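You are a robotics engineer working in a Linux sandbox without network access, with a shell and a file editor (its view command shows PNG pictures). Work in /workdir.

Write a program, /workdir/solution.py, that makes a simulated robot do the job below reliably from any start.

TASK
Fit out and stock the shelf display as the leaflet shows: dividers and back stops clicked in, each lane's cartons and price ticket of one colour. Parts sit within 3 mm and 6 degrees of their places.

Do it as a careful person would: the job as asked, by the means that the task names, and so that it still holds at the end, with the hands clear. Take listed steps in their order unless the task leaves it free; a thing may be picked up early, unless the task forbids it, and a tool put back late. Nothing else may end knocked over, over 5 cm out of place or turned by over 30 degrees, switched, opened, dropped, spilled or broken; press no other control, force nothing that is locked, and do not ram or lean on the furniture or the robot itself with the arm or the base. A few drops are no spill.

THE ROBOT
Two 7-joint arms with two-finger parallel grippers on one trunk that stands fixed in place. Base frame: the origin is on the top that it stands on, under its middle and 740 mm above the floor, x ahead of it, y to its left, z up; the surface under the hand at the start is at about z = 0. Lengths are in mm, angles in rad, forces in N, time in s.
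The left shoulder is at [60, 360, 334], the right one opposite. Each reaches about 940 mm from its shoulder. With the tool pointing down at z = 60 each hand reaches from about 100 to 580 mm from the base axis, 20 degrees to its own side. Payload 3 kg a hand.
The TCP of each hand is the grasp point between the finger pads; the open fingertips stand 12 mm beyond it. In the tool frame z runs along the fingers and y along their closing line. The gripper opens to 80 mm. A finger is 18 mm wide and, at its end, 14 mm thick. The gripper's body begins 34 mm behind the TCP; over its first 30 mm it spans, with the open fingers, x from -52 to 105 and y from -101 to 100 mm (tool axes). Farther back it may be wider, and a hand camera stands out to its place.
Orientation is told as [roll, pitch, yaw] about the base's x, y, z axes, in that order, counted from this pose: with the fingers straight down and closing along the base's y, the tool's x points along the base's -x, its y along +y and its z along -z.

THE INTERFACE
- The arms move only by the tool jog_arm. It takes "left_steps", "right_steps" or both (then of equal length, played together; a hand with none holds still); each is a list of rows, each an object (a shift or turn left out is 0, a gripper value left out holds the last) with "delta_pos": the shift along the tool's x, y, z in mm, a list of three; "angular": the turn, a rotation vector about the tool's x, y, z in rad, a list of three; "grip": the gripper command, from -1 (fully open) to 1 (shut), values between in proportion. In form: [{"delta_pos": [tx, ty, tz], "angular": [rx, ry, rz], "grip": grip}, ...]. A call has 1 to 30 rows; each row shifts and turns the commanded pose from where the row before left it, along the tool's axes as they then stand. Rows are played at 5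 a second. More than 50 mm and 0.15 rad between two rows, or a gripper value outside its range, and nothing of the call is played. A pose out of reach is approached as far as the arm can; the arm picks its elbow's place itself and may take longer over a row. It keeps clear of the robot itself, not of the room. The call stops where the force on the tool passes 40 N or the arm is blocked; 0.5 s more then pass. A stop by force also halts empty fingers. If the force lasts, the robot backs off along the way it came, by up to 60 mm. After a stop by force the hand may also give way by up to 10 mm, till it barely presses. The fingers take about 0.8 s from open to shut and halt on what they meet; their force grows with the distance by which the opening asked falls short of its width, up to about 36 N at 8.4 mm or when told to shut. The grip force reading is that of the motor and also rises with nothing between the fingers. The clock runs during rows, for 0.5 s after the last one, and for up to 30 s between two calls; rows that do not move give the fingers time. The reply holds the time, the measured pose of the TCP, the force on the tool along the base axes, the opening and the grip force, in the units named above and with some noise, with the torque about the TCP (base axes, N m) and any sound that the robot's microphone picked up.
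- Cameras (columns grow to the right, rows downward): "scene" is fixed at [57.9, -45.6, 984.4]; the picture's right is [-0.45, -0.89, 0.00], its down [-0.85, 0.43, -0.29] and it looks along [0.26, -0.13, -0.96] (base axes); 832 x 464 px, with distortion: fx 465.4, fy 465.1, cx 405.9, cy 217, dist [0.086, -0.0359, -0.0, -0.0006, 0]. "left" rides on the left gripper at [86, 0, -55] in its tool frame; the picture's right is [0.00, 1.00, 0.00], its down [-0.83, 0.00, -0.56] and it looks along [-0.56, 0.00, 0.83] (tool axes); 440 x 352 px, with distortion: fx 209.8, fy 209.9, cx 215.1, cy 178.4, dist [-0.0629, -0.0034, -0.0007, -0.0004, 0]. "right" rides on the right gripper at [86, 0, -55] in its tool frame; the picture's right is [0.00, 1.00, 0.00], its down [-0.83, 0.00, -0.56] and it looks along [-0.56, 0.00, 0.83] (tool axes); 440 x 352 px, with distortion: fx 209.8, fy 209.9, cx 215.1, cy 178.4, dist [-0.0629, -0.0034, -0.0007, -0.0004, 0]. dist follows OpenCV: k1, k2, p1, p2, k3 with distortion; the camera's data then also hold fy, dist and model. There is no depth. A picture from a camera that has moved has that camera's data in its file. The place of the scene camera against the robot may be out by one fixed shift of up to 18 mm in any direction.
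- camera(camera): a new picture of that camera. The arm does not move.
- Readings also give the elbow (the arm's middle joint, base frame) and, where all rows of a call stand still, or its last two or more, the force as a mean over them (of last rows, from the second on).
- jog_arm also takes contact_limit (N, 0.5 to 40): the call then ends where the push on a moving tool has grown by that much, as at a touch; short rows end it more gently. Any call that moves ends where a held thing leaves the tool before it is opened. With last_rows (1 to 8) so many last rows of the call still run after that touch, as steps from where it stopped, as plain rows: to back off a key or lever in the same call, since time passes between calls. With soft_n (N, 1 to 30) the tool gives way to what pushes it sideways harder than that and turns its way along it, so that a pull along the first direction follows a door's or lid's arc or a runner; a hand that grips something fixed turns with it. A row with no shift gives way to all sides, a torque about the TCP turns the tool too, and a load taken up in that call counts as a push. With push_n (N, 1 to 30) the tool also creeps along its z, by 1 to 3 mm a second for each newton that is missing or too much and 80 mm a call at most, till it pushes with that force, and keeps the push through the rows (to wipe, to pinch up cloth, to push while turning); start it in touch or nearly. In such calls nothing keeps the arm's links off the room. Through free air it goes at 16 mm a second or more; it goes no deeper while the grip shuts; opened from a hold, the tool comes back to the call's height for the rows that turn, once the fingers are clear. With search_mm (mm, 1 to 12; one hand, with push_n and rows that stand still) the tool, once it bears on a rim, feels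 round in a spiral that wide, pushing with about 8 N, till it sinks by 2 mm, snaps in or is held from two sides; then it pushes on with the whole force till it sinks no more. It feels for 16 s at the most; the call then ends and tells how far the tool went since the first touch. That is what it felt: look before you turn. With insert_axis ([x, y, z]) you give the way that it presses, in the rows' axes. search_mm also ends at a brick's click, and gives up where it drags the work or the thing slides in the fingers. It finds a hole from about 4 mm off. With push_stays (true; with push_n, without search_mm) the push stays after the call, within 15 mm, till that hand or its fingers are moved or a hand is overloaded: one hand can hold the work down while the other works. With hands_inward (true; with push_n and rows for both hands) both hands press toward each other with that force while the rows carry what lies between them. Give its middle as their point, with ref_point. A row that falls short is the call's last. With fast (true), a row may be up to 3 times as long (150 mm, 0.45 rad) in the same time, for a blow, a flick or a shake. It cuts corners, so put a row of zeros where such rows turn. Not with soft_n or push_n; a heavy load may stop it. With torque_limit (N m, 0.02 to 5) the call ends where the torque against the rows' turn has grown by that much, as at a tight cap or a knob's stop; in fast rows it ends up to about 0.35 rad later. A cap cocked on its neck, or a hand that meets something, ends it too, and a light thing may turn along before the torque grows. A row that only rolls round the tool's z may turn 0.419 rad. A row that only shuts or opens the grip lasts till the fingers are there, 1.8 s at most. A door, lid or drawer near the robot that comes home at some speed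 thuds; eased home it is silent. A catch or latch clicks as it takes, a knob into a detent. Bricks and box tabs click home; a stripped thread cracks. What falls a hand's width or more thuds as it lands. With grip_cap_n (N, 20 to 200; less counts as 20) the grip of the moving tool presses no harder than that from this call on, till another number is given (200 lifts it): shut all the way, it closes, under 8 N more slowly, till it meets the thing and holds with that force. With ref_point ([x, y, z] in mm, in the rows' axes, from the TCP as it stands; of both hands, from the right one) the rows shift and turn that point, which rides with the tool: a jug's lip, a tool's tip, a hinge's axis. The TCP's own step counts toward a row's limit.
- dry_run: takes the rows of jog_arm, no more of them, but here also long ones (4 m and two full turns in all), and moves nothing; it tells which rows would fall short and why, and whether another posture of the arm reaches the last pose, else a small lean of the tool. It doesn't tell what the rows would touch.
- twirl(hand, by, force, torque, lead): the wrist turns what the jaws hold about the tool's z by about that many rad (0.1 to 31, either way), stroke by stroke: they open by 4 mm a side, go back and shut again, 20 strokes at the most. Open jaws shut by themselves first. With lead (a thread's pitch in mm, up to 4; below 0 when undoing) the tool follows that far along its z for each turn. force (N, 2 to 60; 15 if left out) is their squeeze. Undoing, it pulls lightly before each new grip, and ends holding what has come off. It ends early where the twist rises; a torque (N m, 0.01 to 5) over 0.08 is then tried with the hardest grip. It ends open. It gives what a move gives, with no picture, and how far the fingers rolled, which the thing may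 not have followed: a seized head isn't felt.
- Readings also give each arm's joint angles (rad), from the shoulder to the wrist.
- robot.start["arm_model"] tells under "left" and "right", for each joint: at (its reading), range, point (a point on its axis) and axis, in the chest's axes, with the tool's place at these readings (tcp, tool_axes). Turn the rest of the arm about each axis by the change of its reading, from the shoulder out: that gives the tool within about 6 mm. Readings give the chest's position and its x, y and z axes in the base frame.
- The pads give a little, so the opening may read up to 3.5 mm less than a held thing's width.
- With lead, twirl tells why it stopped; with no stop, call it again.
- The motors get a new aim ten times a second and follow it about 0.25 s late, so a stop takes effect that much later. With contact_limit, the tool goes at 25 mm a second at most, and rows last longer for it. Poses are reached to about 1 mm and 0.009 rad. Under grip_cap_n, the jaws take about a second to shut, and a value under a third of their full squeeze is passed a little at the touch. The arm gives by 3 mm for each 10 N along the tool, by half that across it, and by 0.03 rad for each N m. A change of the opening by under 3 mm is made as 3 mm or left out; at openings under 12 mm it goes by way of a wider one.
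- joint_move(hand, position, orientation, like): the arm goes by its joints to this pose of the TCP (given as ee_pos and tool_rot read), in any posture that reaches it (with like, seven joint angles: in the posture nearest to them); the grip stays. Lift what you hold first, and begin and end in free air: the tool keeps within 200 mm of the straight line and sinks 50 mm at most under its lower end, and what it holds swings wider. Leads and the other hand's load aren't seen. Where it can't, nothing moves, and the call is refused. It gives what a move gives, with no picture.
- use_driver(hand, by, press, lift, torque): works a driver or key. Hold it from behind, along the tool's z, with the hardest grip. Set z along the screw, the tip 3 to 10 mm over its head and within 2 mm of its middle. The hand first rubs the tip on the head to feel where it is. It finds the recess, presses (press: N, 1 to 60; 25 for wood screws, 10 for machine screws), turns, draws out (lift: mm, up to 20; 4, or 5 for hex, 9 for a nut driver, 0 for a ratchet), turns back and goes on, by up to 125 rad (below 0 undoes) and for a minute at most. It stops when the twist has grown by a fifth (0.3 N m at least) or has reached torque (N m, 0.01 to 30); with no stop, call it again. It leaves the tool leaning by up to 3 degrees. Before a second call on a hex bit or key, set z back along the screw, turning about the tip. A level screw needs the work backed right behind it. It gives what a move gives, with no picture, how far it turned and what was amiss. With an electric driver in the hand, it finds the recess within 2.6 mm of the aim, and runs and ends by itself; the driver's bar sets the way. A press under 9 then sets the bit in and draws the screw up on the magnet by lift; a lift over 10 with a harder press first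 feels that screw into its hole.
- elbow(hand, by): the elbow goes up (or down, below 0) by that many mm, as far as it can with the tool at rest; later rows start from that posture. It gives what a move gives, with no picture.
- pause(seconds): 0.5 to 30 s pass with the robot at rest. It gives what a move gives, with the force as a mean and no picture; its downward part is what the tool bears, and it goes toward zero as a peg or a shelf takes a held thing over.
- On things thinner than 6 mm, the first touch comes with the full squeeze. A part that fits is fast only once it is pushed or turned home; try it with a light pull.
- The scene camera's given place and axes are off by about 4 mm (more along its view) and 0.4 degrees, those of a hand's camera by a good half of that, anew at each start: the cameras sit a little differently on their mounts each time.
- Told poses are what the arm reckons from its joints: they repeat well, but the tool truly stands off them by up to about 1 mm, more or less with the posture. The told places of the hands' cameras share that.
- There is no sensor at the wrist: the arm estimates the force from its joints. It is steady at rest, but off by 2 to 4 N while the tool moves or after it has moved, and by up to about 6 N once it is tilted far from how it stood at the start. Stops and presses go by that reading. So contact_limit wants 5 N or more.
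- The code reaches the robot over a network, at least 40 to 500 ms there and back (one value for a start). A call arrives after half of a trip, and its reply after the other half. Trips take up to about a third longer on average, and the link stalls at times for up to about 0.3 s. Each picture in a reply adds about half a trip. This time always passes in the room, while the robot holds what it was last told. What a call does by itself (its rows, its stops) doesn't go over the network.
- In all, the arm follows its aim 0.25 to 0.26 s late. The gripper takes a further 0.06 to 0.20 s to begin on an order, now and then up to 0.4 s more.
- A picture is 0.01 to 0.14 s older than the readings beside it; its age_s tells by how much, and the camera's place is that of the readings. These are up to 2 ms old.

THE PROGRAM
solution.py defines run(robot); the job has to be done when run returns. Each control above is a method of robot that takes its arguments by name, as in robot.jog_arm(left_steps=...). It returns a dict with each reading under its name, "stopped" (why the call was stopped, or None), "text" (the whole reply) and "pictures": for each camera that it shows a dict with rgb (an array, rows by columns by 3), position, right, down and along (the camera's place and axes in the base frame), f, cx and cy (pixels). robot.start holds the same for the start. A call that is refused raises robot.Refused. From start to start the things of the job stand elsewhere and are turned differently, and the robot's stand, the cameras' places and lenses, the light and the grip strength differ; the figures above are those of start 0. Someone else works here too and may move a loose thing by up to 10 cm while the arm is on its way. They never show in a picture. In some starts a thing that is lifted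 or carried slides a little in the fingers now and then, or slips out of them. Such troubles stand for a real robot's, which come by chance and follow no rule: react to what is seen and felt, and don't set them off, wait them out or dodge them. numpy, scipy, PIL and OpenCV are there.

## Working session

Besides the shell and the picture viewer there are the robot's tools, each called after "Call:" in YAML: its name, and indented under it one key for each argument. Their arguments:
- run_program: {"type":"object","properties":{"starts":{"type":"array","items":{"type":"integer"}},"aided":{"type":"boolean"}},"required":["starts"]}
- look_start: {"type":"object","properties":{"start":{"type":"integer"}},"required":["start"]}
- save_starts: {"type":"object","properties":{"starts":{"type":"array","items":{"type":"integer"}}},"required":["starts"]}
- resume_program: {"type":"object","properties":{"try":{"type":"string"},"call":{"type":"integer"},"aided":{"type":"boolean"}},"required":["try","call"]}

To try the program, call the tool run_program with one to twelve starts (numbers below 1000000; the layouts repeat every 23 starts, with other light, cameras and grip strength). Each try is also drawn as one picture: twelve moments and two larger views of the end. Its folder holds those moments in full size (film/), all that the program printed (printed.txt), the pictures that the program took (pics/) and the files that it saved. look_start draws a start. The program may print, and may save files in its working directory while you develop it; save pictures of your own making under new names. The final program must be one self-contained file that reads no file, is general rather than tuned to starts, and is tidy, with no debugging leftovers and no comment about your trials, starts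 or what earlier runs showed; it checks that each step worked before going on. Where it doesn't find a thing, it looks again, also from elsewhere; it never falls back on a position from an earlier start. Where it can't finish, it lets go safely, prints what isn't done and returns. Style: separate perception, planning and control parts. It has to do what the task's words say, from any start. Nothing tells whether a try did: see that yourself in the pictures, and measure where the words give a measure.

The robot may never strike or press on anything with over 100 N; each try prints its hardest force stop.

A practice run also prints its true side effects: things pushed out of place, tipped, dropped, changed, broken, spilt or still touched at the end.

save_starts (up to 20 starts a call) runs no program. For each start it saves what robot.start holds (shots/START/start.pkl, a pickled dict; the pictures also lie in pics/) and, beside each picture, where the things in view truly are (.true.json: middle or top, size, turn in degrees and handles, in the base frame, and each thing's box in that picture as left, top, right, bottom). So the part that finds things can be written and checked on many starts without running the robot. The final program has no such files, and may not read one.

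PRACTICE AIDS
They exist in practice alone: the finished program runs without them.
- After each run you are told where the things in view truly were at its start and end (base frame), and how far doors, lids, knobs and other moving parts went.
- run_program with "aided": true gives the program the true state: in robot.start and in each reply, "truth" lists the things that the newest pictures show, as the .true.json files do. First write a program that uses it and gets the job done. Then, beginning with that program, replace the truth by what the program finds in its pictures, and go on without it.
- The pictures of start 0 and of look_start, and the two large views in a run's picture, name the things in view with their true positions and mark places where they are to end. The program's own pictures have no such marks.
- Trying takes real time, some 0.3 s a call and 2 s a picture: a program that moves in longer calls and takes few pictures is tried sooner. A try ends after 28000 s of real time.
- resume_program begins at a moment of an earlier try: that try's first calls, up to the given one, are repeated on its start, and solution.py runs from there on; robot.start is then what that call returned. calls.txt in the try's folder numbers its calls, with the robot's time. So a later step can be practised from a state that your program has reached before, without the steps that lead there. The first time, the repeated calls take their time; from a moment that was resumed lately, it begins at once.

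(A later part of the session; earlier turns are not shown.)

```bash
cd /workdir; cat src/g_routes.py
```

```text
# =============================================================================
# PLANNING: from where a part is to its place, by way of regrasps if need be
# =============================================================================

USUAL_COST = 1.3  # of an access
REGRASP_COST = 4.0
MISHAP_COST = 2.0
UNSTEADY_COST = 7.0  # of standing a thin part on its edge
STAND_OFF = 70.0  # how far a hand stands back from the other before and after a handover


@dataclass
class Handover:
    """Where a part is passed on in the air, with the postures of the giving hand and of the one that stands off."""
    where: np.ndarray
    giver: np.ndarray
    taker: np.ndarray
    cost: float


@dataclass
class Carry:
    """A part's way from one station to another: in one grasp, from hand to hand, or as the handle of a sliding board."""
    cost: float
    source: Station
    take: Access
    target: Station
    leave: Access
    handover: Handover = None
    slide: list = None


@dataclass
class Hold:
    """A part in a hand: its pose in the tool's frame, the grasp in which it was taken, and where it is to go."""
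    part: Part
    hand: str
    pose: np.ndarray
    grasp: Grasp
    target: Station
    tries: int = 0
    misses: int = 0

    def has_slid(self):
        return apart(inverse(self.pose), self.grasp.tool)[0] > 3.0

    def boxes(self):
        return self.part.kind.boxes.at(self.pose)

    def true_grasp(self):
        return replace(self.grasp, tool=inverse(self.pose))


def cheapest(trials, limit=np.inf):
    """Each trial yields rising costs and at last its plan; the cheapest goes on, and those far on are favoured."""
    queue = [(0.0, 0, k, trial) for k, trial in enumerate(trials)]
    while queue:
        _, stage, k, trial = heapq.heappop(queue)
        found = next(trial, np.inf)
        if not isinstance(found, float):
            return found
        if found < limit:
            heapq.heappush(queue, (found - 0.25 * stage, stage + 1, k, trial))
    return None


def accesses(cost, ends):
    """A trial of the accesses (station, hand, grasp, taking), quick checks first; returns the cost and the accesses."""
    costs, found = [USUAL_COST] * len(ends), []
    yield cost + sum(costs)
    for k, (station, hand, grasp, taking) in enumerate(ends):
        costs[k] = float(station.least_cost(hand, grasp, taking))
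        yield cost + sum(costs)
    for k, (station, hand, grasp, _) in enumerate(ends):
        found.append(station.access(hand, grasp))
        costs[k] = float(found[-1].cost) if found[-1] else np.inf
        yield cost + sum(costs)
    return cost + sum(costs), found


def mishap_cost(part, hand, grasp):
    """What has gone wrong with a part counts against that hand, and most against grasps like the one that it used."""
    return float(sum(MISHAP_COST * count * (0.3 + 0.7 * (apart(grasp.tool, used.tool)[1] < 0.3))
                     for (side, used), count in part.mishaps.items() if side == hand and count))


def direct_trial(source, target, hand, grasp, backward):
    order = -1 if backward else 1
    ends = [(source, hand, grasp, True), (target, hand, grasp, False)]
    cost = grasp.cost + target.cost + mishap_cost(source.part, hand, grasp)
    cost, found = yield from accesses(cost, ends[::order])
    take, leave = found[::order]
    yield Carry(cost, source, take, target, leave)


def backed(tool, distance):
    return tool @ pose(-distance * Z)


@functools.cache
def handover_room(given, taken):
    """The least gap between two hands that pass a part on in these grasps."""
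    giver, taker = (hand_boxes(grasp.width + 14) for grasp in (given, taken))
    return min(min(giver.at(given.tool).gap(taker.at(backed(taken.tool, back))),
                   giver.at(backed(given.tool, back)).gap(taker.at(taken.tool))) for back in (0, 15, 35, STAND_OFF))


def find_handover(place, kind, hand, given, taken):
    """A handover from `hand` to the other, low over the bench, with both tools slanting down toward the part."""
    obstacles = place.room(TALLEST_PART)
    ahead, toward = given.tool[:3, 2], taken.tool[:3, 2]
    across = unit(ahead - toward) * (1 if hand == "right" else -1)
    up = -unit(ahead + toward)
    level = np.array([np.cross(across, up), across, up])
    hands = Boxes.joined(hand_boxes(grasp.width + 14).at(grasp.tool) for grasp in (given, taken)) + kind.boxes
    found = []
    for (x, y), yaw, tilt in itertools.product(((400, 0), (400, -120), (330, -50)), (0, 0.5, -0.5), (0, 0.4, -0.4)):
        where = pose((x, y, 0), rot_z(yaw) @ rot_y(tilt) @ level)
        where = shifted(where, (TALLEST_PART + HEADROOM + 10 - hands.at(where).corners()[..., 2].min()) * Z)
        giving, taking = where @ given.tool, where @ taken.tool
        if hands.at(where).gap(obstacles) < 25:
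            continue
        givers, first = Space(hand, obstacles, PARKED).rated_postures([backed(giving, STAND_OFF), giving], margin=15)
        if len(givers):
            takers, second = Space(other_hand(hand), obstacles, givers[0]).rated_postures(
                spaced([taking, backed(taking, STAND_OFF)], 35), near_work=True, margin=15)
            if len(takers):
                found.append(Handover(where, givers[0], takers[0], first[0] + second[0]))
                if found[-1].cost < 2:
                    break
    return min(found, key=lambda handover: handover.cost, default=None)


def passed_trial(place, source, target, hand, given, taken):
    ends = [(source, hand, given, True), (target, other_hand(hand), taken, False)]
    cost = REGRASP_COST + given.cost + taken.cost + target.cost + mishap_cost(source.part, hand, given)
    cost, (take, leave) = yield from accesses(cost + 1.0, ends)
    handover = handover_room(given, taken) > 6 and find_handover(place, source.part.kind, hand, given, taken)
    if handover:
        yield cost + handover.cost / 2 - 1.0
        yield Carry(cost + handover.cost / 2 - 1.0, source, take, target, leave, handover)


def best_carry(place, source, targets, limit=np.inf, backward=False, more=()):
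    """The cheapest carry to any of the targets. A part that lies may go from hand to hand, which sets it upright."""
    grasps = [grasp for grasp in (*GRASPS[source.part.kind], *more) if (source.where @ grasp.tool)[2, 2] < -0.45]
    trials = [direct_trial(source, target, hand, grasp, backward) for target in targets for grasp in grasps
              for hand in HANDS]
    if not is_upright(source.where):
        upright = [grasp for grasp in GRASPS[source.part.kind] if grasp.firm and grasp.cost < 1.2]
        trials += [passed_trial(place, source, target, hand, given, taken) for target in targets for given in grasps
                   for taken in upright if is_upright(target.where) and given.tool[:3, 2] @ taken.tool[:3, 2] < 0.3
                   for hand in HANDS]
    return cheapest(trials, limit)


def best_access(station, taking, limit=np.inf, more=()):
    def trial(hand, grasp):
        _, (access,) = yield from accesses(grasp.cost, [(station, hand, grasp, taking)])
        yield access

    return cheapest((trial(hand, grasp) for grasp in (*GRASPS[station.part.kind], *more) for hand in HANDS), limit)


def is_vacant(place, part, where):
    """Whether no other loose part stands where this one would."""
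    others = Boxes.joined(other.boxes() for other in place.parts if other is not part and not other.seat)
    return part.kind.boxes.at(where).gap(others) > 0


def seat_stations(place, part, seat):
    return [Station(place, part, place.base @ seat.pose @ like, 0.3 * k, seat, part.kind.rim)
            for k, like in enumerate(part.kind.likenesses) if is_vacant(place, part, place.base @ seat.pose)]


def bench_spots(place, part, count, away=()):
    """Free spots on the bench with the most room round them, preferring those that both hands reach."""
    spots = grid_of(np.arange(160, place.ahead - 110, 15.0), np.arange(place.right + 120, place.left(), 15.0), [8.0])
    around = place.room()[1:] + place.things([part], fine=False) + FOOT_ROOM
    room = around.distance(spots).min(-1) - part.kind.size[:2].max() / 2
    reach = np.array([np.linalg.norm((spots - SHOULDER[hand])[:, :2], axis=1) for hand in HANDS])
    awkward = (np.maximum(reach - 680, 0) + np.maximum(290 - reach, 0)).clip(0, 150).sum(0)
    merit = np.where(room > 20, np.minimum(room, 70) - 0.3 * awkward, -np.inf)
    for point in away:
        merit[np.linalg.norm((spots - point)[:, :2], axis=1) < 170] = -np.inf
    found = []
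    while len(found) < count and merit.max(initial=-np.inf) > -np.inf:
        found.append(spots[merit.argmax(), :2])
        merit[np.linalg.norm(spots[:, :2] - found[-1], axis=1) < 100] = -np.inf
    return found


def bench_stations(place, part, rest, count, away=(), cost=0.0):
    """Spots on the bench for a part that is tilted as in the pose `rest`."""
    rest = shifted(rest, -np.append(apply(rest, part.kind.middle)[:2], part.kind.boxes.at(rest).corners()[..., 2].min()))
    return [Station(place, part, flat_pose(*spot, yaw) @ rest, cost) for spot in bench_spots(place, part, count, away)
            for yaw in np.arange(0, 2 * np.pi / (len(part.kind.likenesses) if is_upright(rest) else 1), np.pi / 4)]


def clip_stations(place, part):
    """The holders' free clips that a part fits into."""
    poses = [where @ stand @ like for board, where in place.boards.items() for held, stand in board.stands
             if held.size[:2].min() == part.kind.size[:2].min() for like in part.kind.likenesses]
    return [Station(place, part, where, 1.0, rim=CLIP_HEIGHT) for where in poses if is_vacant(place, part, where)]


def resting_stations(place, part):
    """Where a part can wait between two carries."""
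    kind = part.kind
    lying = [] if is_upright(part.pose) else bench_stations(place, part, kind.rest_of(part.pose), 4)
    if kind in (CARTON, STOP):
        return lying + bench_stations(place, part, np.eye(4), 4)
    slots = [Station(place, part, place.base @ seat.pose @ like, rim=TICKET.rim) for seat in place.open_seats(SEATS)
             if kind in (FENCE, TICKET) and seat.kind is TICKET for like in kind.likenesses]
    on_edge = [] if kind is HEADER else bench_stations(place, part, np.eye(4), 2, cost=UNSTEADY_COST)
    return lying + [station for station in clip_stations(place, part) + slots + on_edge
                    if is_vacant(place, part, station.where)
                    and (part not in place.parts or misplacement(kind, station.where, part.pose)[0] > 10)]


def waypoints(place, part, targets, limit=np.inf):
    """Ever more resting stations from which a part gets on to the targets: in one carry, then in two."""
    waiting, ends = resting_stations(place, part), list(targets)
    for _ in range(2):
        onward = [(rest, best_carry(place, rest, ends, limit - rest.cost - REGRASP_COST - 2, backward=True))
                  for rest in waiting]
        waiting = [rest for rest, carry in onward if not carry]
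        for rest, carry in onward:
            if carry:
                rest.cost += REGRASP_COST + carry.cost
                ends.append(rest)
        yield ends[len(targets):]


def route(place, part, seat, limit=np.inf):
    """The first carry of a part's cheapest way to its seat, with the cost of the whole way; None if there is none."""
    source, targets = Station(place, part, part.pose), seat_stations(place, part, seat)
    best = best_carry(place, source, targets, limit)
    limit = best.cost if best else limit
    more = [] if best or is_upright(part.pose) else source.rough_grasps()
    if limit > REGRASP_COST + 5 and best_access(source, True, more=more) and any(best_access(end, False) for end in targets):
        for rests in waypoints(place, part, targets, limit):
            best = best_carry(place, source, rests, limit) or more and best_carry(place, source, rests, limit, more=more) or best
            if best:
                break
    return best
```

```bash
cd /workdir; cat > /tmp/t1.py <<'E'
exec(open('dev/load.py').read())
R=Run((42,46)); print(R.calls(255,310))
W=R.place(259); w=Watch(W)
part=min([p for p in W.parts if p.kind is STOP],key=lambda p:np.linalg.norm(p.middle()-(295,-555,17)))
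V=[R.view(c) for c in R.calls(260,272)]
def show(n,f): print(n,P(f.pose),apply(f.pose,part.kind.middle).round(1),round(f.match,2),int(f.seen),round(f.tint,2), W.could_rest(part,f.pose))
show('near',w.locate(part,V,6.0))
for d in (2.5,4,7): show('free%g'%d,w.locate(part,V,d,True))
for ax in (rot_x,rot_y,rot_z):
  for a in (-.22,.22): 
    c=pose(part.kind.middle); show('lean',w.locate(part,V,4,True,c@pose(turn=ax(a))@inverse(c)))
print([ (t['centre'],t['yaw'],t['tilt']) for t in V[-1].truth if 'stop' in t['name']])
W=R.place(277); w=Watch(W)
part=min([p for p in W.parts if p.kind is STOP],key=lambda p:np.linalg.norm(p.middle()-(295,-555,17)))
for c in R.calls(273,290):
    v=R.view(c); show('%d near'%c,w.locate(part,[v],5.0)); show('   free',w.locate(part,[v],7.0,True))
E
python3 /tmp/t1.py; dev/sb.sh 42 42 60; grep -n "def beats" -A6 src/c_edges.py
```

```text
[267, 269, 272, 277, 282, 286, 290, 294, 299, 303, 307]
near [ 295.  -554.9   17.   170.9   90. ] [ 299.6 -526.2   17. ] 0.49 498 0.94 True
free2.5 [ 295.7 -550.    18.9  170.7   92.3] [ 300.4 -521.4   17.7] 0.43 476 0.94 True
free4 [ 295.6 -550.1   19.4  170.9   92. ] [ 300.3 -521.5   18.3] 0.43 477 0.95 False
free7 [ 295.4 -553.2   16.4  171.    77.9] [ 299.7 -525.2   22.4] 0.61 649 0.99 True
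lean [ 295.4 -553.2   16.3  171.    77.9] [ 299.7 -525.2   22.4] 0.61 649 0.99 True
lean [ 295.9 -548.4   23.1  169.2  100.7] [ 301.1 -520.4   17.8] 0.35 491 0.9 False
lean [ 295.5 -550.3   19.6  171.1   91.8] [ 300.  -521.6   18.7] 0.42 477 0.95 False
lean [ 295.6 -550.2   19.4  170.9   92. ] [ 300.2 -521.6   18.4] 0.43 477 0.95 False
lean [ 294.4 -552.5   18.8  171.    82.3] [ 298.6 -524.1   22.7] 0.54 677 0.98 True
lean [ 299.6 -550.6   18.5  172.    92.3] [ 303.3 -521.9   17.3] 0.4 514 0.92 False
[]
277 near [ 294.3 -556.    17.   175.8   90. ] [ 296.4 -527.    17. ] 0.48 194 0.95 True
   free [ 293.9 -556.3   16.   175.9   89.4] [ 295.9 -527.3   16.3] 0.46 159 0.94 True
282 near [ 294.7 -556.8   17.   169.9   90. ] [ 299.8 -528.3   17. ] 0.53 158 1.0 True
   free [ 294.6 -556.5   17.4  169.9   89. ] [ 299.7 -527.9   17.9] 0.47 143 1.0 False
286 near [ 294.1 -555.9   17.   176.    90. ] [ 296.1 -526.9   17. ] 0.48 192 0.96 True
   free [ 293.6 -556.1   16.   176.    89.1] [ 295.7 -527.2   16.5] 0.46 164 0.96 True
290 near [ 294.7 -557.    17.   170.5   90. ] [ 299.5 -528.4   17. ] 0.52 158 1.0 True
   free [ 294.5 -556.7   17.5  170.5   89.4] [ 299.2 -528.1   17.9] 0.49 121 1.0 False

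242 ! back stop needs another grasp x9
311 ! fingers missed the back stop
332 = back stop [337 -267 20 -26 76] 
332 = divider [310 -238 13 -89 3] unseated T [-4 131 -6] 1 0/4
392 ! back stop needs another grasp
487 ! fence needs another grasp
503 ! fence needs another way down
549 ! fence needs another grasp
594 = divider [309 -40 12 -89 3] unseated T [0 0 -0] -1 4/4
594 = green ticket [220 -315 7 -84 13] T [0 0 0] 0 14/13
594 = blue ticket [229 -390 8 -86 0] T [2 0 0] 2 14/0
594 = orange ticket [235 -465 8 -85 0] T [0 0 0] 2 0/0
594 = back stop [443 10 17 46 90] 
801 ! left arm was stopped (left hand): the held thing left the tool
801 ! orange carton slipped out of the fingers
825 = blue ticket [226 -390 8 -85 15] T [1 -0 0] 2 14/15
825 = orange carton [172 -196 25 -46 90] T [0 -0 -0] 74 90/90
825 CARRY orange carton [172 -196 25 -46 90] HO
934 ! blue carton needs another way down
1018 ! blue ticket needs another way down
1216 SEARCH []
302:    def beats(self, other, lead):
303-        """Whether it matches better by this lead, and not merely by hiding edges."""
304-        return self.seen >= ENOUGH_EDGES and self.match * min(self.seen / max(other.seen, 1), 1) >= other.match + lead
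305-
306-
307-def fit(edges, body, guess, views, doubt, moves=FLAT_MOVES, others=Boxes(), pivot=None):
308-    """Moves a model till its edges lie on the pictures'; `doubt` is how far the guess may be off along each move."""
```

```bash
cd /workdir; python3 --version; cat > /tmp/e1.py <<'E'
exec(open('dev/sub.py').read())
sub('e_zwatch.py','''        lead = 0.0 if differ(kind, part.pose, self.place.settled(kind, part.pose), 3.0, 0.25) else 0.15
        far = [one for one in far if one.beats(near, lead) and self.place.could_rest(part, one.pose)]
        return max(far, key=lambda one: one.match, default=near)
''','''        is_propped = differ(kind, part.pose, self.place.settled(kind, part.pose), 3.0, 0.25)
        lead = 0.0 if is_propped else 0.06 if stands_free(part) and len(views) > 1 else 0.15
        far = [one for one in far if one.beats(near, lead) and self.place.could_rest(part, one.pose)]
        return max(far, key=lambda one: one.match, default=near)

    def note_leaning(self, views):
        """Checks whether the free-standing parts rest squarely, or lean on something."""
        for part in filter(stands_free, list(self.place.parts)):
            self._accept(part, self.review(part, views).pose)
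''',
'''        spots = [part.middle() for part in place.parts if (part.kind, part.colour) in FREE_STANDING and not part.seat
                 and is_near(part.middle(), point) and self.locate(part, [view], 4.0).is_gone()]''',
'''        spots = [part.middle() for part in place.parts
                 if stands_free(part) and is_near(part.middle(), point) and self.locate(part, [view], 4.0).is_gone()]''',
'''        unseen = [part for part in place.parts if (part.kind, part.colour) in FREE_STANDING and not part.seat
                  and not (part in sightings and sightings[part].seen >= ENOUGH_EDGES)]''',
'''        unseen = [part for part in place.parts
                  if stands_free(part) and not (part in sightings and sightings[part].seen >= ENOUGH_EDGES)]''',
'''def is_near(spot, point, more=0.0):''','''def stands_free(part):
    return (part.kind, part.colour) in FREE_STANDING and not part.seat


def is_near(spot, point, more=0.0):''')
E
python3 /tmp/e1.py; cat > /tmp/t2.py <<'E'
exec(open('dev/load.py').read())
import os
for s in (42,43,44,46,47,48,49,68,104):
    R=Run((42,s)); c0=min(R.st); W=R.place(c0); w=Watch(W)
    V=[R.view(c) for c in R.calls(0,c0)]
    t=time.time(); out=[]
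    for p in filter(stands_free,list(W.parts)):
        n=w.locate(p,V,1.5); f=w.locate(p,V,7.0,True); 
        out.append('%s %.2f/%.2f %.0f°'%(p.kind.name[:4],n.match,f.match,np.degrees(apart(n.pose,f.pose)[1])))
    print(s,len(V),round(time.time()-t),' | '.join(out))
E
python3 /tmp/t2.py
```

```text
Python 3.13.15
42 8 8 back 0.58/0.58 0° | back 0.57/0.57 0° | back 0.46/0.61 16° | cart 0.75/0.75 1° | cart 0.75/0.76 0° | cart 0.68/0.69 0° | cart 0.62/0.62 0° | cart 0.79/0.80 0° | cart 0.73/0.73 0°
43 8 7 back 0.62/0.63 1° | back 0.63/0.63 1° | back 0.61/0.62 0° | cart 0.74/0.75 1° | cart 0.71/0.71 1° | cart 0.69/0.69 0° | cart 0.63/0.63 0° | cart 0.77/0.78 0° | cart 0.75/0.77 1°
44 8 6 back 0.62/0.62 1° | back 0.60/0.60 0° | back 0.60/0.60 0° | cart 0.78/0.79 1° | cart 0.75/0.76 1° | cart 0.72/0.72 0° | cart 0.68/0.68 0° | cart 0.75/0.75 0° | cart 0.76/0.76 0°
46 8 6 back 0.62/0.62 1° | back 0.62/0.62 1° | back 0.56/0.63 16° | cart 0.80/0.81 0° | cart 0.75/0.75 0° | cart 0.70/0.70 0° | cart 0.70/0.70 0° | cart 0.68/0.68 0° | cart 0.72/0.72 1°
47 8 6 back 0.62/0.64 1° | back 0.61/0.59 1° | back 0.56/0.57 1° | cart 0.79/0.79 0° | cart 0.75/0.75 0° | cart 0.73/0.73 0° | cart 0.69/0.69 0° | cart 0.70/0.71 0° | cart 0.69/0.69 0°
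48 8 6 back 0.63/0.63 0° | back 0.61/0.61 1° | back 0.60/0.60 1° | cart 0.79/0.79 1° | cart 0.76/0.77 1° | cart 0.66/0.67 0° | cart 0.71/0.71 0° | cart 0.73/0.73 0° | cart 0.71/0.72 0°
49 8 5 back 0.57/0.57 1° | back 0.56/0.55 1° | back 0.56/0.56 1° | cart 0.68/0.68 1° | cart 0.71/0.72 1° | cart 0.72/0.73 0° | cart 0.61/0.62 1° | cart 0.65/0.66 1° | cart 0.67/0.68 1°
68 8 6 back 0.56/0.56 1° | back 0.56/0.57 0° | back 0.56/0.56 1° | cart 0.78/0.78 0° | cart 0.73/0.74 0° | cart 0.68/0.68 1° | cart 0.66/0.67 0° | cart 0.70/0.70 0° | cart 0.70/0.71 0°
104 8 6 back 0.59/0.58 3° | back 0.59/0.60 1° | back 0.58/0.58 1° | cart 0.73/0.75 1° | cart 0.68/0.68 0° | cart 0.63/0.63 0° | cart 0.60/0.60 0° | cart 0.76/0.76 0° | cart 0.70/0.70 0°
```

```bash
cd /workdir; cat > /tmp/t2.py <<'E'
exec(open('dev/load.py').read())
for s in (42,46):
    R=Run((42,s)); c0=min(R.st); W=R.place(c0); w=Watch(W)
    V=[R.view(c) for c in R.calls(0,c0)]
    T={t['name']+str(np.round(t['centre'],-1)):t for v in V for t in v.truth if 'stop' in t['name']}
    T.update({t['name']+str(np.round(t['centre'],-1)):t for x in R.S[:2] for t in x['truth'] if 'stop' in t['name']})
    print(s,[(t['centre'],t['yaw'],t['tilt']) for t in T.values()])
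    for p in filter(stands_free,list(W.parts)):
        if p.kind is STOP:
            f=w.review(p,V); print('  ',P(p.pose),p.middle().round(1),'->',P(f.pose),apply(f.pose,STOP.middle).round(1), W.board_under(p.middle()) and W.board_under(p.middle()).name)
E
python3 /tmp/t2.py
```

```text
42 []
   [ 326.1 -401.5    8.   -91.     0. ] [ 326.1 -401.5   37. ] -> [ 325.9 -401.6    8.   -90.7    0. ] [ 325.9 -401.6   37. ] tray
   [ 326.1 -476.7    8.   -90.8    0. ] [ 326.1 -476.7   37. ] -> [ 325.9 -476.9    8.   -90.5    0. ] [ 325.9 -476.9   37. ] tray
   [ 339.4 -267.3   25.   -28.8   90. ] [ 325.5 -292.7   25. ] -> [ 337.  -267.2   18.7  -26.8   76.3] [ 323.5 -292.    25.6] tray
46 []
   [ 327.9 -326.5    8.   -90.2    0. ] [ 327.9 -326.5   37. ] -> [ 327.9 -326.5    8.   -90.1    0. ] [ 327.9 -326.5   37. ] tray
   [ 327.9 -401.7    8.   -90.4    0. ] [ 327.9 -401.7   37. ] -> [ 327.9 -401.7    8.   -90.3    0. ] [ 327.9 -401.7   37. ] tray
   [ 297.  -548.9   17.   171.4   90. ] [ 301.4 -520.2   17. ] -> [ 297.4 -546.    15.3  171.4   74.2] [ 301.4 -518.4   23.2] None
```

```bash
cd /workdir; cat > /tmp/e1.py <<'E'
exec(open('dev/sub.py').read())
sub('l_job.py','''MOST_SETBACKS = 10 ''','''MOST_SETBACKS = 24 ''',
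'''            if not place.missing() and not place.lost:
                break
''','''            if not place.missing() and not place.lost:
                break
        if not place.missing():
            self.watch.note_leaning(views)
''')
sub('k_handler.py','''                raise Setback(f"the {part.name} needs another grasp")''','''                raise Setback(f"the {part.name} needs another grasp", part.middle() if part.is_loose() else None)''')
E
python3 /tmp/e1.py; cat src/g_tasks.py; grep -n "^DIVIDER" -B1 -A6 src/d_models.py; cat dev/plan.py | head -40
```

```text
# =============================================================================
# PLANNING: what to do next
# =============================================================================

SHORT_DRAG, WIDEST_TURN = 43.0, 0.35  # a board stays well within 5 cm and 30 degrees of how it stood, if it can
WORTH_A_DRAG = 15.0
MOST_MOVES = 8  # of one part, before it is no longer moved just to get it into the open
FRICTION_LEVER = 0.71  # the mean lever of a plate's friction on the bench, as a share of half its diagonal
# The room that the palm needs round the base and round a ticket, and that which the base's cartons take from it.
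ROOM_ROUND_BASE = Boxes.spanning((-202, 202, -25, 45, 84, 150), (-170, 170, -120, 120, 84, 150))
ROOM_ROUND_TICKET = Boxes.spanning((-103, 103, -25, 25, 0, 150))
STOCK = Boxes.spanning((-91, 91, -57, 15, 0, 150))


def next_carry(place, seats):
    """The next carry toward filling the seats: for the first seat that can be served, with the handiest part.

    What has fallen onto the base is taken off it first, even if its neighbours have to come out for that."""
    for part in (part for part in place.riders(BASE) if not is_upright(part.pose)):
        beside = [other for other in place.parts if other.seat and other.kind is part.kind and not part.kind.clicks]
        if carry := carry_away(place, part) or clearing_carry(place, part, [part.middle()], carry_away, beside):
            return carry
    for seat in seats:
        best = None
        for part in place.candidates(seat):
            best = route(place, part, seat, best.cost if best else np.inf) or best
        if best:
            return best
    for seat in seats:
        for part in place.candidates(seat):
            points = [part.middle(), apply(place.base @ seat.pose, part.kind.middle)]
            if carry := clearing_carry(place, part, points, functools.partial(route, seat=seat)):
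                return carry
    return None


def way_to_leave(place, hold):
    """A station and an access for a part as it is now held: its target if possible, else anywhere safe."""
    part, target, grasp = hold.part, hold.target, hold.true_grasp()
    may_try = hold.tries < 4 and not (part.kind is HEADER and hold.misses)  # a miss turns it unseen in the fingers

    def planned():
        where = place.boards[target.board] @ target.on_board if target.board else target.where
        return [Station(place, part, where @ like, 0.0, target.seat, target.rim) for like in part.kind.likenesses
                if may_try and is_vacant(place, part, where)]

    def laid_down():
        poses = [pose(turn=rot_z(yaw) @ TOOL_DOWN) @ hold.pose for yaw in np.arange(8) * np.pi / 4]
        return [Station(place, part, shifted(where, (*spot, -part.kind.boxes.at(where).corners()[..., 2].min())))
                for spot in bench_spots(place, part, 3) for where in poses]

    def trial(station):
        _, (access,) = yield from accesses(station.cost, [(station, hold.hand, grasp, False)])
        yield station, access

    for stations in (planned, lambda: resting_stations(place, part) if hold.tries < 7 else [], laid_down):
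        found = cheapest(map(trial, stations()), OUT_OF_REACH_COST)
        if found:
            return found
    return None


def carry_away(place, part, points=()):
    """A carry that puts a part down in the open as it is, well away from these points; a thin one goes into a clip."""
    source, clips = Station(place, part, part.pose), clip_stations(place, part) if is_upright(part.pose) else []
    spots = clips + bench_stations(place, part, part.pose, 4, points, UNSTEADY_COST * bool(clips))
    return (best_carry(place, source, spots, 8.0) or best_carry(place, source, spots, more=source.rough_grasps())
            if part.moves < MOST_MOVES else None)


def rescue(place, seats):
    """A carry that gets a needed part out of a spot from which it has no way to its seat."""
    needed = (part for seat in seats for part in place.candidates(seat)
              if any(best_access(end, False) for end in seat_stations(place, part, seat)))
    for part in dict.fromkeys(needed):
        for plan in (functools.partial(carry_away, points=[part.middle()]), raking):
            if carry := plan(place, part) or clearing_carry(place, part, [part.middle()], plan):
                return carry
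    return None


def raking(place, part):
    """A carry that draws a lying part along, with the fingertips on its top, to where it can be gripped."""
    def room_on_the_way(body, end):
        return Boxes.joined(body.at(shifted(where, Z)) for where in spaced([part.pose, end], 10)).gap(around)

    def trial(end, hand, touch):
        yield touch.cost + end.cost + 2 * USUAL_COST
        yield touch.cost + end.cost + USUAL_COST + float(source.least_cost(hand, touch, True))
        if room_on_the_way(hand_boxes(0).at(touch.tool), end.where) > 2.5:
            yield from direct_trial(source, end, hand, touch, False)

    source, around, ends = Station(place, part, part.pose), place.room()[1:] + place.things([part]) + FOOT_ROOM, []
    room = min(room_on_the_way(part.kind.boxes, part.pose), 3.0) - 2.0
    more = rough_grasps(part.kind, part.kind.rest_of(part.pose), place.room()[:1])
    for heading in np.arange(16) * np.pi / 8 if part.moves < MOST_MOVES and not is_upright(part.pose) else ():
        for length in (30, 60, 90, 130):
            end = shifted(part.pose, length * rot_z(heading) @ X)
            if room_on_the_way(part.kind.boxes, end) < room or apply(end, part.kind.middle)[0] < BENCH_FRONT + 70:
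                break
            if access := best_access(Station(place, part, place.settled(part.kind, end)), True, 7.0, more):
                ends.append(Station(place, part, end, float(access.cost) + length / 100))
    return cheapest(itertools.starmap(trial, itertools.product(ends, HANDS, touches(part))))


def clearing_carry(place, part, points, plan, seated=()):
    """A carry that takes a loose part, or one of `seated`, away from these points, so that there is a plan for a part."""
    def distance(other):
        return min(np.linalg.norm(other.middle() - point) for point in points)

    loose = [other for other in place.parts if other is not part and other.is_loose() and distance(other) < 190]
    near = sorted(loose, key=distance) + sorted((other for other in seated if distance(other) < 110), key=distance)
    if near and plan(place.without(near), part):
        culprits = (other for other in near if plan(place.without([other]), part))
        accomplices = (other for other in near if not plan(place.without(set(near) - {other}), part))
        for other in itertools.chain(culprits, accomplices, near[:len(loose)]):
            if carry := carry_away(place, other, points):
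                return carry
    return None


def crampedness(place, board, where):
    """By how many mm the work on a board at this pose would lack room: at an arm's foot, or for the hand's palm."""
    def near_foot(spot, needed):
        return max(needed - min(np.linalg.norm(spot[:2, 3] - SHOULDER[hand][:2]) for hand in HANDS), 0)

    def hemmed_in(room, around):
        return 2 * max(8 - room.gap(around), 0)

    if board is BASE:
        seats = [near_foot(where @ seat.pose, 230 if seat.pose[1, 3] < -30 else 205) for seat in place.open_seats(SEATS)]
        around = LEAFLET_BOXES.at(place.leaflet) + TRUNK
        return np.linalg.norm(seats) + hemmed_in(ROOM_ROUND_BASE.at(where), around)
    spots = [where @ inverse(place.boards[board]) @ part.pose for part in place.fixtures(board) if part.kind is TICKET]
    return np.linalg.norm([near_foot(spot, 180) + hemmed_in(ROOM_ROUND_TICKET.at(spot), STOCK.at(place.base))
                           for spot in spots])


def drawback(place, board, where):
    """What speaks against a pose of a board: lack of room, and how far it is from where it stood."""
    distance, angle = apart(place.homes[board], where)
    if distance > board.leeway or angle > WIDEST_TURN:
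        return np.inf
    return crampedness(place, board, where) + 20 * angle + 0.5 * max(distance - SHORT_DRAG, 0)


def dragged(board, where, point, shift, steps=10):
    """The poses that a board slides through when one of its points is drawn along a straight line."""
    poses, radius = [where], FRICTION_LEVER * np.linalg.norm(board.plate.half[0, :2])
    for _ in range(steps):
        lever = poses[-1][:3, :3] @ (point - board.plate.middle[0]) * (1, 1, 0)
        turn = np.cross(lever, shift / steps) / (radius ** 2 + lever @ lever)
        poses.append(moved(poses[-1], np.concatenate([shift / steps, turn]), apply(poses[-1], point)))
    return poses


def drag_options(place, board, limit):
    """Ways to slide a board that leave it less cramped, the best first: a grip, the poses, and the parts in the way."""
    start, riders = place.boards[board], place.riders(board)
    loose = [part for part in place.parts if not place.board_under(part.middle())]
    around = place.room()[1:] + place.things([board] + riders + loose)
    room = min(board.plate.at(start).gap(around), 6.0) - 0.5
    grips = [Station(place, Part(kind, kind.colours[0], start @ spot), start @ spot) for kind, spot in board.handles]
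    options = []
    for grip in (grip for grip in grips if best_access(grip, True, 7.0)):
        for heading, length in itertools.product(np.arange(24) * np.pi / 12, range(13, int(board.leeway) + 20, 7)):
            poses = dragged(board, start, grip.on_board[:3, 3], length * rot_z(heading) @ X)
            cost = drawback(place, board, poses[-1]) + 0.1 * length
            swept = Boxes.joined(board.plate.at(where) for where in poses[2::2])
            if cost < limit and swept.gap(around) > room:
                blockers = [part for part in loose if swept.gap(part.boxes()) < 8]
                options.append((cost + WORTH_A_DRAG * len(blockers), grip, poses, blockers))
    return [option[1:] for option in sorted(options, key=lambda option: option[0]) if option[0] < limit]


def boxes_in_a_ticket(place, board):
    """Whether a ticket on this board will be hard to take once the cartons stand on the base."""
    later = place.without([part for part in place.parts if part.kind is not TICKET])
    later.parts += [Part(CARTON, seat.colour(place.lanes), place.base @ seat.pose, seat) for seat in SEATS if seat.kind is CARTON]
    return any(part.kind is TICKET and not best_access(Station(later, part, part.pose), True, 5.0)
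               for part in place.fixtures(board))


def drags(place, board, gain):
    """Carries that slide a board so as to gain this much, or that first clear its way, each with its outcome."""
    for grip, poses, blockers in drag_options(place, board, drawback(place, board, place.boards[board]) - gain)[:40]:
        after = place.without(blockers).after_move(board, poses[-1])
        carry = best_carry(place, grip, [Station(after, grip.part, poses[-1] @ grip.on_board)], 12.0)
        if carry and not blockers:
            yield replace(carry, slide=poses), after
        elif carry and (carry := carry_away(place, blockers[0], apply(poses[-1], board.plate.corners()[0]))):
            yield carry, after


def early_drag(place):
    """A carry toward getting a cramped board into the open while it can still be gripped; None if none is called for."""
    cramped = (board for board, where in place.boards.items() if crampedness(place, board, where) > WORTH_A_DRAG
               and (board is BASE or boxes_in_a_ticket(place, board)))
    return next((carry for board in cramped for carry, _ in drags(place, board, WORTH_A_DRAG)), None)


def freeing_drag(place, seats):
    """A carry toward sliding a board to where one of the seats can be served."""
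    cramped = (board for board, where in place.boards.items() if crampedness(place, board, where) > 0)
    return next((carry for board in cramped for carry, after in itertools.islice(drags(place, board, -WORTH_A_DRAG), 5)
                 if any(route(after, part, seat) for seat in seats for part in after.candidates(seat))), None)
11-LANES = PITCH * np.array([-1, 0, 1])
12:DIVIDER_PLACES = PITCH * np.array([-1.5, -0.5, 0.5, 1.5])
13-HEADER_ROW, STOP_ROW, CARTON_ROWS, FENCE_ROW, TICKET_ROW = 86.0, 34.0, (-2.5, -39.5), -64.0, -88.0
14-LANE_COLOURS = ("blue", "orange", "green")
15-HALF_TURN = pose(turn=rot_z(np.pi))
16-TICKET_PANEL = (21.1, 8.4, 27.3)  # half its width, and its lower and upper edge
17-BLEED = 0.3  # how far a bright background eats into a block's outline
18-
--
138-QUARTER = np.pi / 2
139:DIVIDER = Kind("divider", (7, 140, 50), 10, ("white",),
140-               Boxes.spanning((-3.5, 3.5, 0, 70, 0, 50), (-3.5, 3.5, -70, 0, 0, 27))
141-               + Boxes.spanning((-3.5, 3.5, 0, 73.7, -22, 0)).at(pose((0, -70, 27), rot_x(np.arctan2(23, 70)))),
142-               lambda colour: Edges.prism([(-70, 0), (70, 0), (70, 50), (0, 50), (-70, 27)], 3.5, colour, 3),
143-               (rot_y(QUARTER), rot_y(-QUARTER)), clicks=True)
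144-STOP = Kind("back stop", (36, 34, 58), 6, ("purple",),
145-            Boxes.spanning((-18, 18, -17, -13, 0, 58), (-18, 18, -13, 17, 0, 6), (-2, 2, -13, 4, 6, 17),
def planview(W,text='',sc=.5):
    im=np.full((int(900*sc),int(1250*sc),3),245,np.uint8)
    def px(p): return np.stack([(550-p[...,1])*sc,(780-p[...,0])*sc],-1)
    def put(B,col,fill=True):
        for c in B.corners():
            h=cv2.convexHull(px(c).round().astype(np.int32)); cv2.fillConvexPoly(im,h,col) if fill else cv2.polylines(im,[h],True,col,1)
    put(W.room()[1:3],(120,120,120)); put(W.room()[3:],(200,200,200)); put(FOOT_ROOM,(210,210,255)); put(TRUNK[:1],(150,150,200))
    for h,T in W.boards.items(): put(h.plate.at(T),(190,170,130))
    put(BASE_BOXES[:1].at(W.base),(160,160,160)); put(Boxes.spanning((-100,100,-90,-86,0,9)).at(W.base),(255,0,0))
    C={'blue':(40,80,220),'orange':(240,130,20),'green':(30,160,50),'white':(255,255,255),'purple':(150,40,170),'yellow':(230,210,0)}
    for p in W.parts: put(p.boxes(),C[p.colour]); put(p.boxes()[:1],(0,0,0),False)
    cv2.putText(im,str(text),(5,20),0,.7,(255,0,0),2); return im
```

```bash
cd /workdir; cat > /tmp/e1.py <<'E'
exec(open('dev/sub.py').read())
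sub('g_grasps.py','''    leans = both_ways(0, 15, 30, 40)
    return (pinches(kind, X, 7, [(0, 9, 31)], leans) + pinches(kind, X, 7, [(0, 28, 33), (0, -14, 27)], leans, 0.6)
''','''    """The farther from its middle a divider is pressed, the less surely it clicks."""
    leans = both_ways(0, 15, 30, 40)
    return (pinches(kind, X, 7, [(0, 7, 31)], leans) + pinches(kind, X, 7, [(0, 14, 31), (0, -4, 30)], leans, 0.6)
            + pinches(kind, X, 7, [(0, 21, 32), (0, -14, 27)], leans, 3.0) + pinches(kind, X, 7, [(0, 28, 33)], leans, 6.0)
''')
E
python3 /tmp/e1.py; cat > dev/divplan.py <<'E'
exec(open('dev/load.py').read())
for n in map(int,sys.argv[1:]):
    W=layout(n); t=time.time(); out=[]
    for _ in range(3):
        c=early_drag(W)
        if not c: break
        if c.slide: W.move(c.source.board,c.slide[-1]); out.append('drag')
        else: W.note(c.source.part,c.target.where)
    for _ in range(8):
        seats=W.open_seats(STEPS[0])
        if not seats: break
        c=next_carry(W,seats)
        if not c: out.append('NONE'); break
        g=c.leave.grasp; tip=apply(g.tool,FINGER_REACH*Z); lean=np.degrees(np.arcsin(g.tool[1,2]))
        out.append('%s%s y%.0f/%.0f c%.1f'%(c.take.hand[0],'' if c.target.seat else '(rest)',tip[1],lean,c.cost))
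        W.note(c.source.part,c.target.where,c.target.seat)
    print(n,round(time.time()-t),' | '.join(out),flush=True)
E
(python3 dev/divplan.py $(seq 0 2 22) > /tmp/a.txt & python3 dev/divplan.py $(seq 1 2 22) > /tmp/b.txt; wait); sort -n /tmp/a.txt /tmp/b.txt
```

```text
0 4 r y7/0 c2.0 | l y7/0 c2.1 | l y7/0 c2.3 | l y7/0 c2.8
1 1 r y7/0 c0.9 | r y7/0 c1.3 | l y7/0 c2.0 | l y7/0 c1.4
2 3 r y7/0 c1.3 | r y7/0 c1.7 | l y7/-15 c1.4 | l y7/-15 c2.3
3 5 drag | r y7/0 c2.2 | r y7/0 c1.7 | r y7/0 c1.8 | r y7/0 c2.4
4 5 r y7/40 c5.8 | l y7/0 c1.4 | l y7/0 c0.8 | l y7/0 c0.9
5 31 drag | l y7/0 c3.5 | r y7/30 c3.5 | r y7/15 c3.5 | r y7/0 c2.2
6 4 r y7/0 c1.3 | r y7/0 c1.7 | r y7/0 c3.2 | l y7/-15 c2.5
7 4 r y7/0 c1.3 | r y7/0 c1.7 | l y7/15 c2.8 | l y7/-15 c2.2
8 8 drag | l y7/15 c2.8 | l y7/15 c2.1 | r y7/0 c2.6 | l y7/0 c1.4
9 4 drag | l y7/15 c1.7 | l y7/0 c1.4 | l y7/0 c1.4 | r y7/-15 c2.0
10 5 drag | l y7/0 c2.4 | l y7/0 c1.4 | l y7/0 c0.7 | l y7/0 c0.8
11 12 r y7/0 c1.4 | r y7/0 c2.0 | r y7/-15 c2.2 | r(rest) y58/0 c11.4 | r y7/-15 c2.9
12 1 r y7/0 c2.0 | r y7/0 c1.1 | r y7/0 c0.7 | r y7/0 c1.2
13 14 r y7/0 c2.7 | r y7/15 c2.3 | r y7/15 c3.2 | r y7/-15 c5.9
14 5 drag | r y7/0 c2.8 | r y7/-15 c2.6 | r y7/0 c2.7 | r y7/0 c2.2
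15 7 drag | l y7/0 c1.8 | l y7/0 c1.4 | l y7/0 c3.1 | r y7/-15 c4.9
16 6 drag | r y7/0 c2.6 | r y7/0 c1.6 | r y7/0 c2.2 | l y7/-15 c3.1
17 3 drag | l y7/0 c1.8 | l y7/0 c0.9 | l y7/0 c0.7 | l y7/0 c1.0
18 8 l y7/-15 c2.6 | r y7/15 c2.9 | r y7/0 c1.5 | r y7/0 c0.9
19 5 r y7/-30 c2.9 | r y7/0 c2.3 | l y7/-15 c2.1 | r y7/-15 c2.5
20 18 drag | r y7/0 c2.8 | r y7/-15 c3.6 | l y-4/15 c3.6 | r y21/-15 c11.2
21 10 r y7/0 c2.0 | r y7/0 c1.6 | l y7/0 c2.0 | r(rest) y58/0 c10.0 | l y7/0 c2.1
22 1 r y7/0 c2.3 | r y7/0 c1.5 | r y7/0 c1.5 | r y7/0 c2.3
```

```bash
cd /workdir; cat dev/ins.py; W=200 dev/tx.sh 42 42 130 175 | head -60
```

```text
import glob,re,pickle,collections,numpy as np,sys
RIM={'divider':10,'back stop':5,'fence':10,'ticket':8,'header':20}
rows=[]
for f in sorted(glob.glob('/workdir/runs/0[2-9]*/trace.txt')):
    run=f.split('/')[-2]
    if int(run[:3])<int(sys.argv[1]): continue
    kind=None;cur=None
    for l in open(f):
        m=re.search(r'CARRY (?:blue |green |orange )?(divider|back stop|fence|carton|ticket|header|\S+)',l)
        if m: kind=m[1]; seat=' seat ' in l; tries=0
        if 'RELEAVE' in l: tries+=1
        if ' ins [' in l:
            v=[float(x) for x in re.search(r'ins \[(.*?)\]',l)[1].split()]
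            if cur is None: cur=dict(run=run,kind=kind,seat=seat,call=int(l.split()[0]),steps=[],tries=tries); rows.append(cur)
            cur['steps'].append((int(l.split()[0]),v,'search' in l,'push_n' in l,'snap' in l,'touch' in l))
        elif cur is not None: cur['end']=l.strip(); cur=None
pickle.dump(rows,open('/tmp/ins.pkl','wb'))
C=collections.Counter()
for r in rows:
    if not r['seat'] or r['kind']=='carton': continue
    S=r['steps']; searched=any(s[2] for s in S); snap=any(s[4] for s in S); miss='did not go' in r.get('end','')
    C[r['kind'],'searched' if searched else 'direct','snap' if snap else 'miss' if miss else 'other' if 'SETBACK' in r.get('end','') else 'quiet']+=1
    if r['kind'] in('divider','back stop','fence') and not snap and 'SETBACK' not in r.get('end',''): print(r['run'],r['call'],r['kind'],r['tries'],searched,S[-1][1],r.get('end','')[-45:])
for k in sorted(C): print(*k,C[k])
 130 281.7 locate5 divider [169.1 129.3] [1.5 -0.3 0 0 0 -0.1] m0.93 n100 t0.0 v1 
 130 281.7 locate5 divider [169.1 129.3] [1.5 -0.3 0 0 0 -0.1] m0.93 n100 t0.0 v1 
 132 288.2 locate3 divider [168.3 128.] [-0.1 -0.5 0 0 0 0.1] m0.93 n100 t0.0 v1 
 132 288.2 locate3 divider [168.3 128.] [-0.1 -0.4 0 0 0 0.] m0.93 n200 t0.0 v2 
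 137 295.6 shut 6.8 31.9 [-0.9 0.9 2.1] 
 144 307.0 held [-0 0.4 -0 -0 0 0.2] [0.6, 0.55, 0.44, 0.59] 
 144 307.0 base [-0.3 -0.3 -0.2 0 0 -0.] m0.67 n1396
 146 314.9 held [-0 0 0 0 -0.1 -0.] [0.81, 0.74, 0.6, 0.82] | true [-0.5 131.6 -18.2] dyaw 0 tilt 0/0
 146 314.9 base [-0.2 0.3 -0.2 0 0 0.1] m0.75 n828
 149 318.5 ins [0.1 0.5 11.6] [-0.4 1.4 -1.3] 
 150 319.7 ins [0.4 0.9 10.2] [-0.3 0.7 -0.7] row 2 (right hand): touch 
 151 328.2 ins [2.5 4 7.9] [-0.7 4.5 -0.3] {'push_n': 10, 'search_mm': 3} row 10 (right hand): it sank and bears again, or is held from two sides; the commanded pose is now the measured one 
 152 329.4 ins [1 0.9 8.] [-0.3 1.8 -0.1] 
 153 332.1 ins [0.8 1.4 7.5] [-7.1 0.5 15.5] {'push_n': 18} 
 154 334.8 ins [0.8 1.3 7.5] [-9.2 3.3 25.1] {'push_n': 28} 
 155 337.5 ins [0.7 1.3 7.4] [-2.3 0.5 28.7] {'push_n': 30.0} 
 156 338.4 ins [0.4 1.3 7.4] [-0.9 -0.6 27.6] 
 157 341.2 ins [0.5 1.3 7.4] [-1.1 -0.8 31.1] {'push_n': 30.0} 
 158 342.1 ins [0.6 1.3 7.4] [2.1 -0.4 30.] 
 159 343.8 ins [0.3 1 7.5] [-0.4 2.5 -1.2] row 5 (right hand): touch 
 160 344.7 ins [0.3 1.1 7.6] [-0.2 2.6 -1.3] 
 164 348.4 review divider* [304.6 -239.] [0.4 -0 0 0 0 0.1] m0.75 n100 t0.0 v1 | true [0.4 132.3 0.] dyaw -0 tilt 0/0
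 166 353.9 CARRY back stop [326.1 -401.5 8 -91 0.] -> [338.5 -73.9 7 -90 0.] seat cost 2.8
 take left c1.0 w4 o18.0 tip[0 -15 42.] lean15 n2 h140 q[0.7 1 0.8 1.2 -0.6 1 -3.2]
 leave left c1.5 w4 o18.0 tip[0 -15 42.] lean15 n2 h140 q[-0.7 0.4 1.7 2.5 -0.5 0.5 -3.4]
 174 370.6 locate5 back stop [326.1 -401.5] [-0.2 1.2 0 0 0 2.] m0.47 n173 t1.0 v1 
 174 370.6 locate5 back stop [326.1 -401.5] [-0.2 1.2 0 0 0 2.] m0.47 n173 t1.0 v1 
```

```bash
cd /workdir; python3 dev/ins.py 30 | grep -v "^0"; python3 - <<'E'
import pickle
rows=pickle.load(open('/tmp/ins.pkl','rb'))
for r in rows:
    S=r['steps']
    if r['kind']=='divider' and r['seat'] and any(s[2] for s in S):
        k=[i for i,s in enumerate(S) if s[2]][0]
        print(r['run'],r['call'],'t',r['tries'],S[k-1][1],'->',S[k][1],'end',S[-1][1],'snap' if any(s[4] for s in S) else 'NO')
E
```

```text
back stop direct miss 4
back stop direct snap 127
back stop searched miss 1
back stop searched snap 8
divider direct miss 2
divider direct quiet 4
divider direct snap 191
divider searched miss 1
divider searched quiet 2
divider searched snap 19
fence direct quiet 115
fence searched miss 2
fence searched quiet 10
header direct miss 7
header direct quiet 37
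header searched miss 4
header searched quiet 11
ticket direct miss 2
ticket direct quiet 106
ticket searched miss 1
ticket searched other 1
ticket searched quiet 13
031_start12 82 t 0 [0.4, -0.3, 8.4] -> [0.0, -0.2, 0.6] end [0.0, -0.2, 0.6] snap
031_start15 139 t 0 [-0.1, 0.7, 8.1] -> [-2.4, 0.4, 1.0] end [-0.7, 0.0, -0.2] snap
031_start15 213 t 0 [-0.1, -0.7, 8.3] -> [0.3, -1.4, 0.4] end [0.3, -1.4, 0.4] snap
031_start19 114 t 0 [0.1, 0.4, 8.1] -> [-0.4, -0.1, -0.1] end [-0.4, -0.1, -0.1] snap
031_start20 187 t 0 [-0.6, 0.0, 8.6] -> [-0.6, 0.2, 0.6] end [-0.6, 0.2, 0.6] snap
031_start7 139 t 0 [0.6, -0.2, 7.7] -> [0.3, -0.8, 1.3] end [0.0, -0.3, 0.0] snap
032_start12 421 t 1 [0.1, 1.5, 7.7] -> [0.0, 3.0, 2.2] end [0.0, 3.0, 2.2] snap
032_start15 101 t 0 [0.7, -0.4, 9.8] -> [-0.7, -2.3, 4.1] end [0.7, -1.9, 4.0] NO
032_start15 146 t 0 [0.0, 0.8, 8.8] -> [-0.9, -0.3, -0.0] end [-0.9, -0.3, -0.0] snap
032_start21 76 t 0 [-0.1, 0.1, 8.8] -> [0.6, -0.9, 0.6] end [0.6, -0.9, 0.6] snap
032_start21 108 t 0 [0.5, -0.0, 9.2] -> [0.0, -0.1, 0.5] end [0.0, -0.1, 0.5] snap
038_start23 112 t 0 [0.0, 0.4, 7.9] -> [0.1, -1.0, -0.7] end [0.1, -1.0, -0.7] snap
038_start23 145 t 1 [-0.4, 0.2, -2.1] -> [0.1, -1.1, -3.9] end [0.1, -1.1, -3.9] snap
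038_start29 141 t 0 [0.9, 0.2, 8.8] -> [0.2, -0.4, 0.2] end [0.2, -0.4, 0.2] snap
039_start31 70 t 0 [-0.2, 0.1, 7.8] -> [-0.2, -0.3, -0.1] end [-0.2, -0.3, -0.1] snap
039_start31 99 t 0 [0.6, -0.2, 7.7] -> [0.0, -0.3, -0.0] end [0.0, -0.3, -0.0] snap
039_start33 104 t 0 [0.3, -0.8, 9.3] -> [-0.4, 0.3, 0.4] end [-0.4, 0.3, 0.4] snap
042_start42 46 t 0 [-0.7, 0.2, 10.3] -> [-3.0, -1.8, 7.2] end [-0.8, 0.8, 6.8] NO
042_start42 149 t 0 [0.4, 0.9, 10.2] -> [2.5, 4.0, 7.9] end [0.3, 1.1, 7.6] NO
042_start46 113 t 0 [-0.1, -0.2, 7.7] -> [0.5, -0.9, -0.3] end [0.5, -0.9, -0.3] snap
042_start47 140 t 0 [-0.2, 0.0, 7.9] -> [-0.1, 0.5, 1.2] end [-0.1, 0.0, -0.1] snap
042_start49 134 t 0 [-0.2, 0.2, 8.1] -> [-0.3, 0.0, 0.4] end [-0.3, 0.0, 0.4] snap
```

```bash
cd /workdir; W=230 dev/tx.sh 42 42 332 356 | grep -v "review\|locate" | head -30; python3 - <<'E'
exec(open('dev/load.py').read())
L=log((42,42))
print(type(L),type(L[348]), L[348].keys() if isinstance(L[348],dict) else [type(x) for x in L[348]])
E
```

```text
 332 929.6 UPDATE 3 [323 -297 25.]
 332 929.6 base [0.7 0.2 1.1 0 0 -0.] m0.61 n4467
 332 929.6 rack [0 0 0 0 0 0.] m0.59 n14
 332 929.6 tray [0 0.8 0.5 0 0 -0.] m0.69 n1447
 332 929.6 CHANGED back stop [337.3 -267.7 20.2 -26.2 76.3] 
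 332 929.6 CHANGED divider [310.4 -238.8 13.3 -89.9 3.7] unseated | true [-4.8 131.9 -6.3] dyaw 1 tilt 0/4
 332 929.6 CARRY tray's clip [262.8 -476.3 8 -90.1 0.] -> [292.3 -459.3 8 -82.3 0.] rest cost 10.8
 take right c5.6 w10 o15.0 tip[0 0 2.] lean0 n3 h90 q[1 0.2 -1.4 2.6 -2.8 -0.5 -2.3]
 leave right c5.0 w10 o15.0 tip[0 0 2.] lean0 n3 h140 q[1 0.6 -1.5 2.3 0.5 1.5 0.6]
 338 957.5 tray [1 -0.2 0 0 0 -0.] m0.76 n567
 340 962.7 tray [0.2 0 0.1 0 0 -0.1] m0.71 n399
 347 971.7 shut 10.1 32.1 [0.9 -1 -0.3] 
 348 976.1 jog [288.8 -463.2 21.1] [-1.6 5.1 4.8] row 19 (right hand): the force on the tool passed its limit at 65 N (the readings are from after the stop); the commanded pose is now the measured one 
 354 986.0 tray [1 0.4 -0.3 0 0 -0.8] m0.41 n377
 354 986.0 CARRY green carton [413.2 -341.4 0 90 0.] -> [430 88 0 90 0.] rest cost 1.2
 take left c0.8 w50 o64.0 tip[0 0 54.] lean0 n2 h140 q[1.1 0.9 0.1 0.9 -0.1 1.3 -2.]
 leave left c0.3 w50 o64.0 tip[0 0 54.] lean0 n2 h140 q[0.4 -0.1 0.2 2.5 0 0.8 -2.5]
<class 'list'> <class 'tuple'> [<class 'int'>, <class 'str'>, <class 'dict'>, <class 'dict'>]
```

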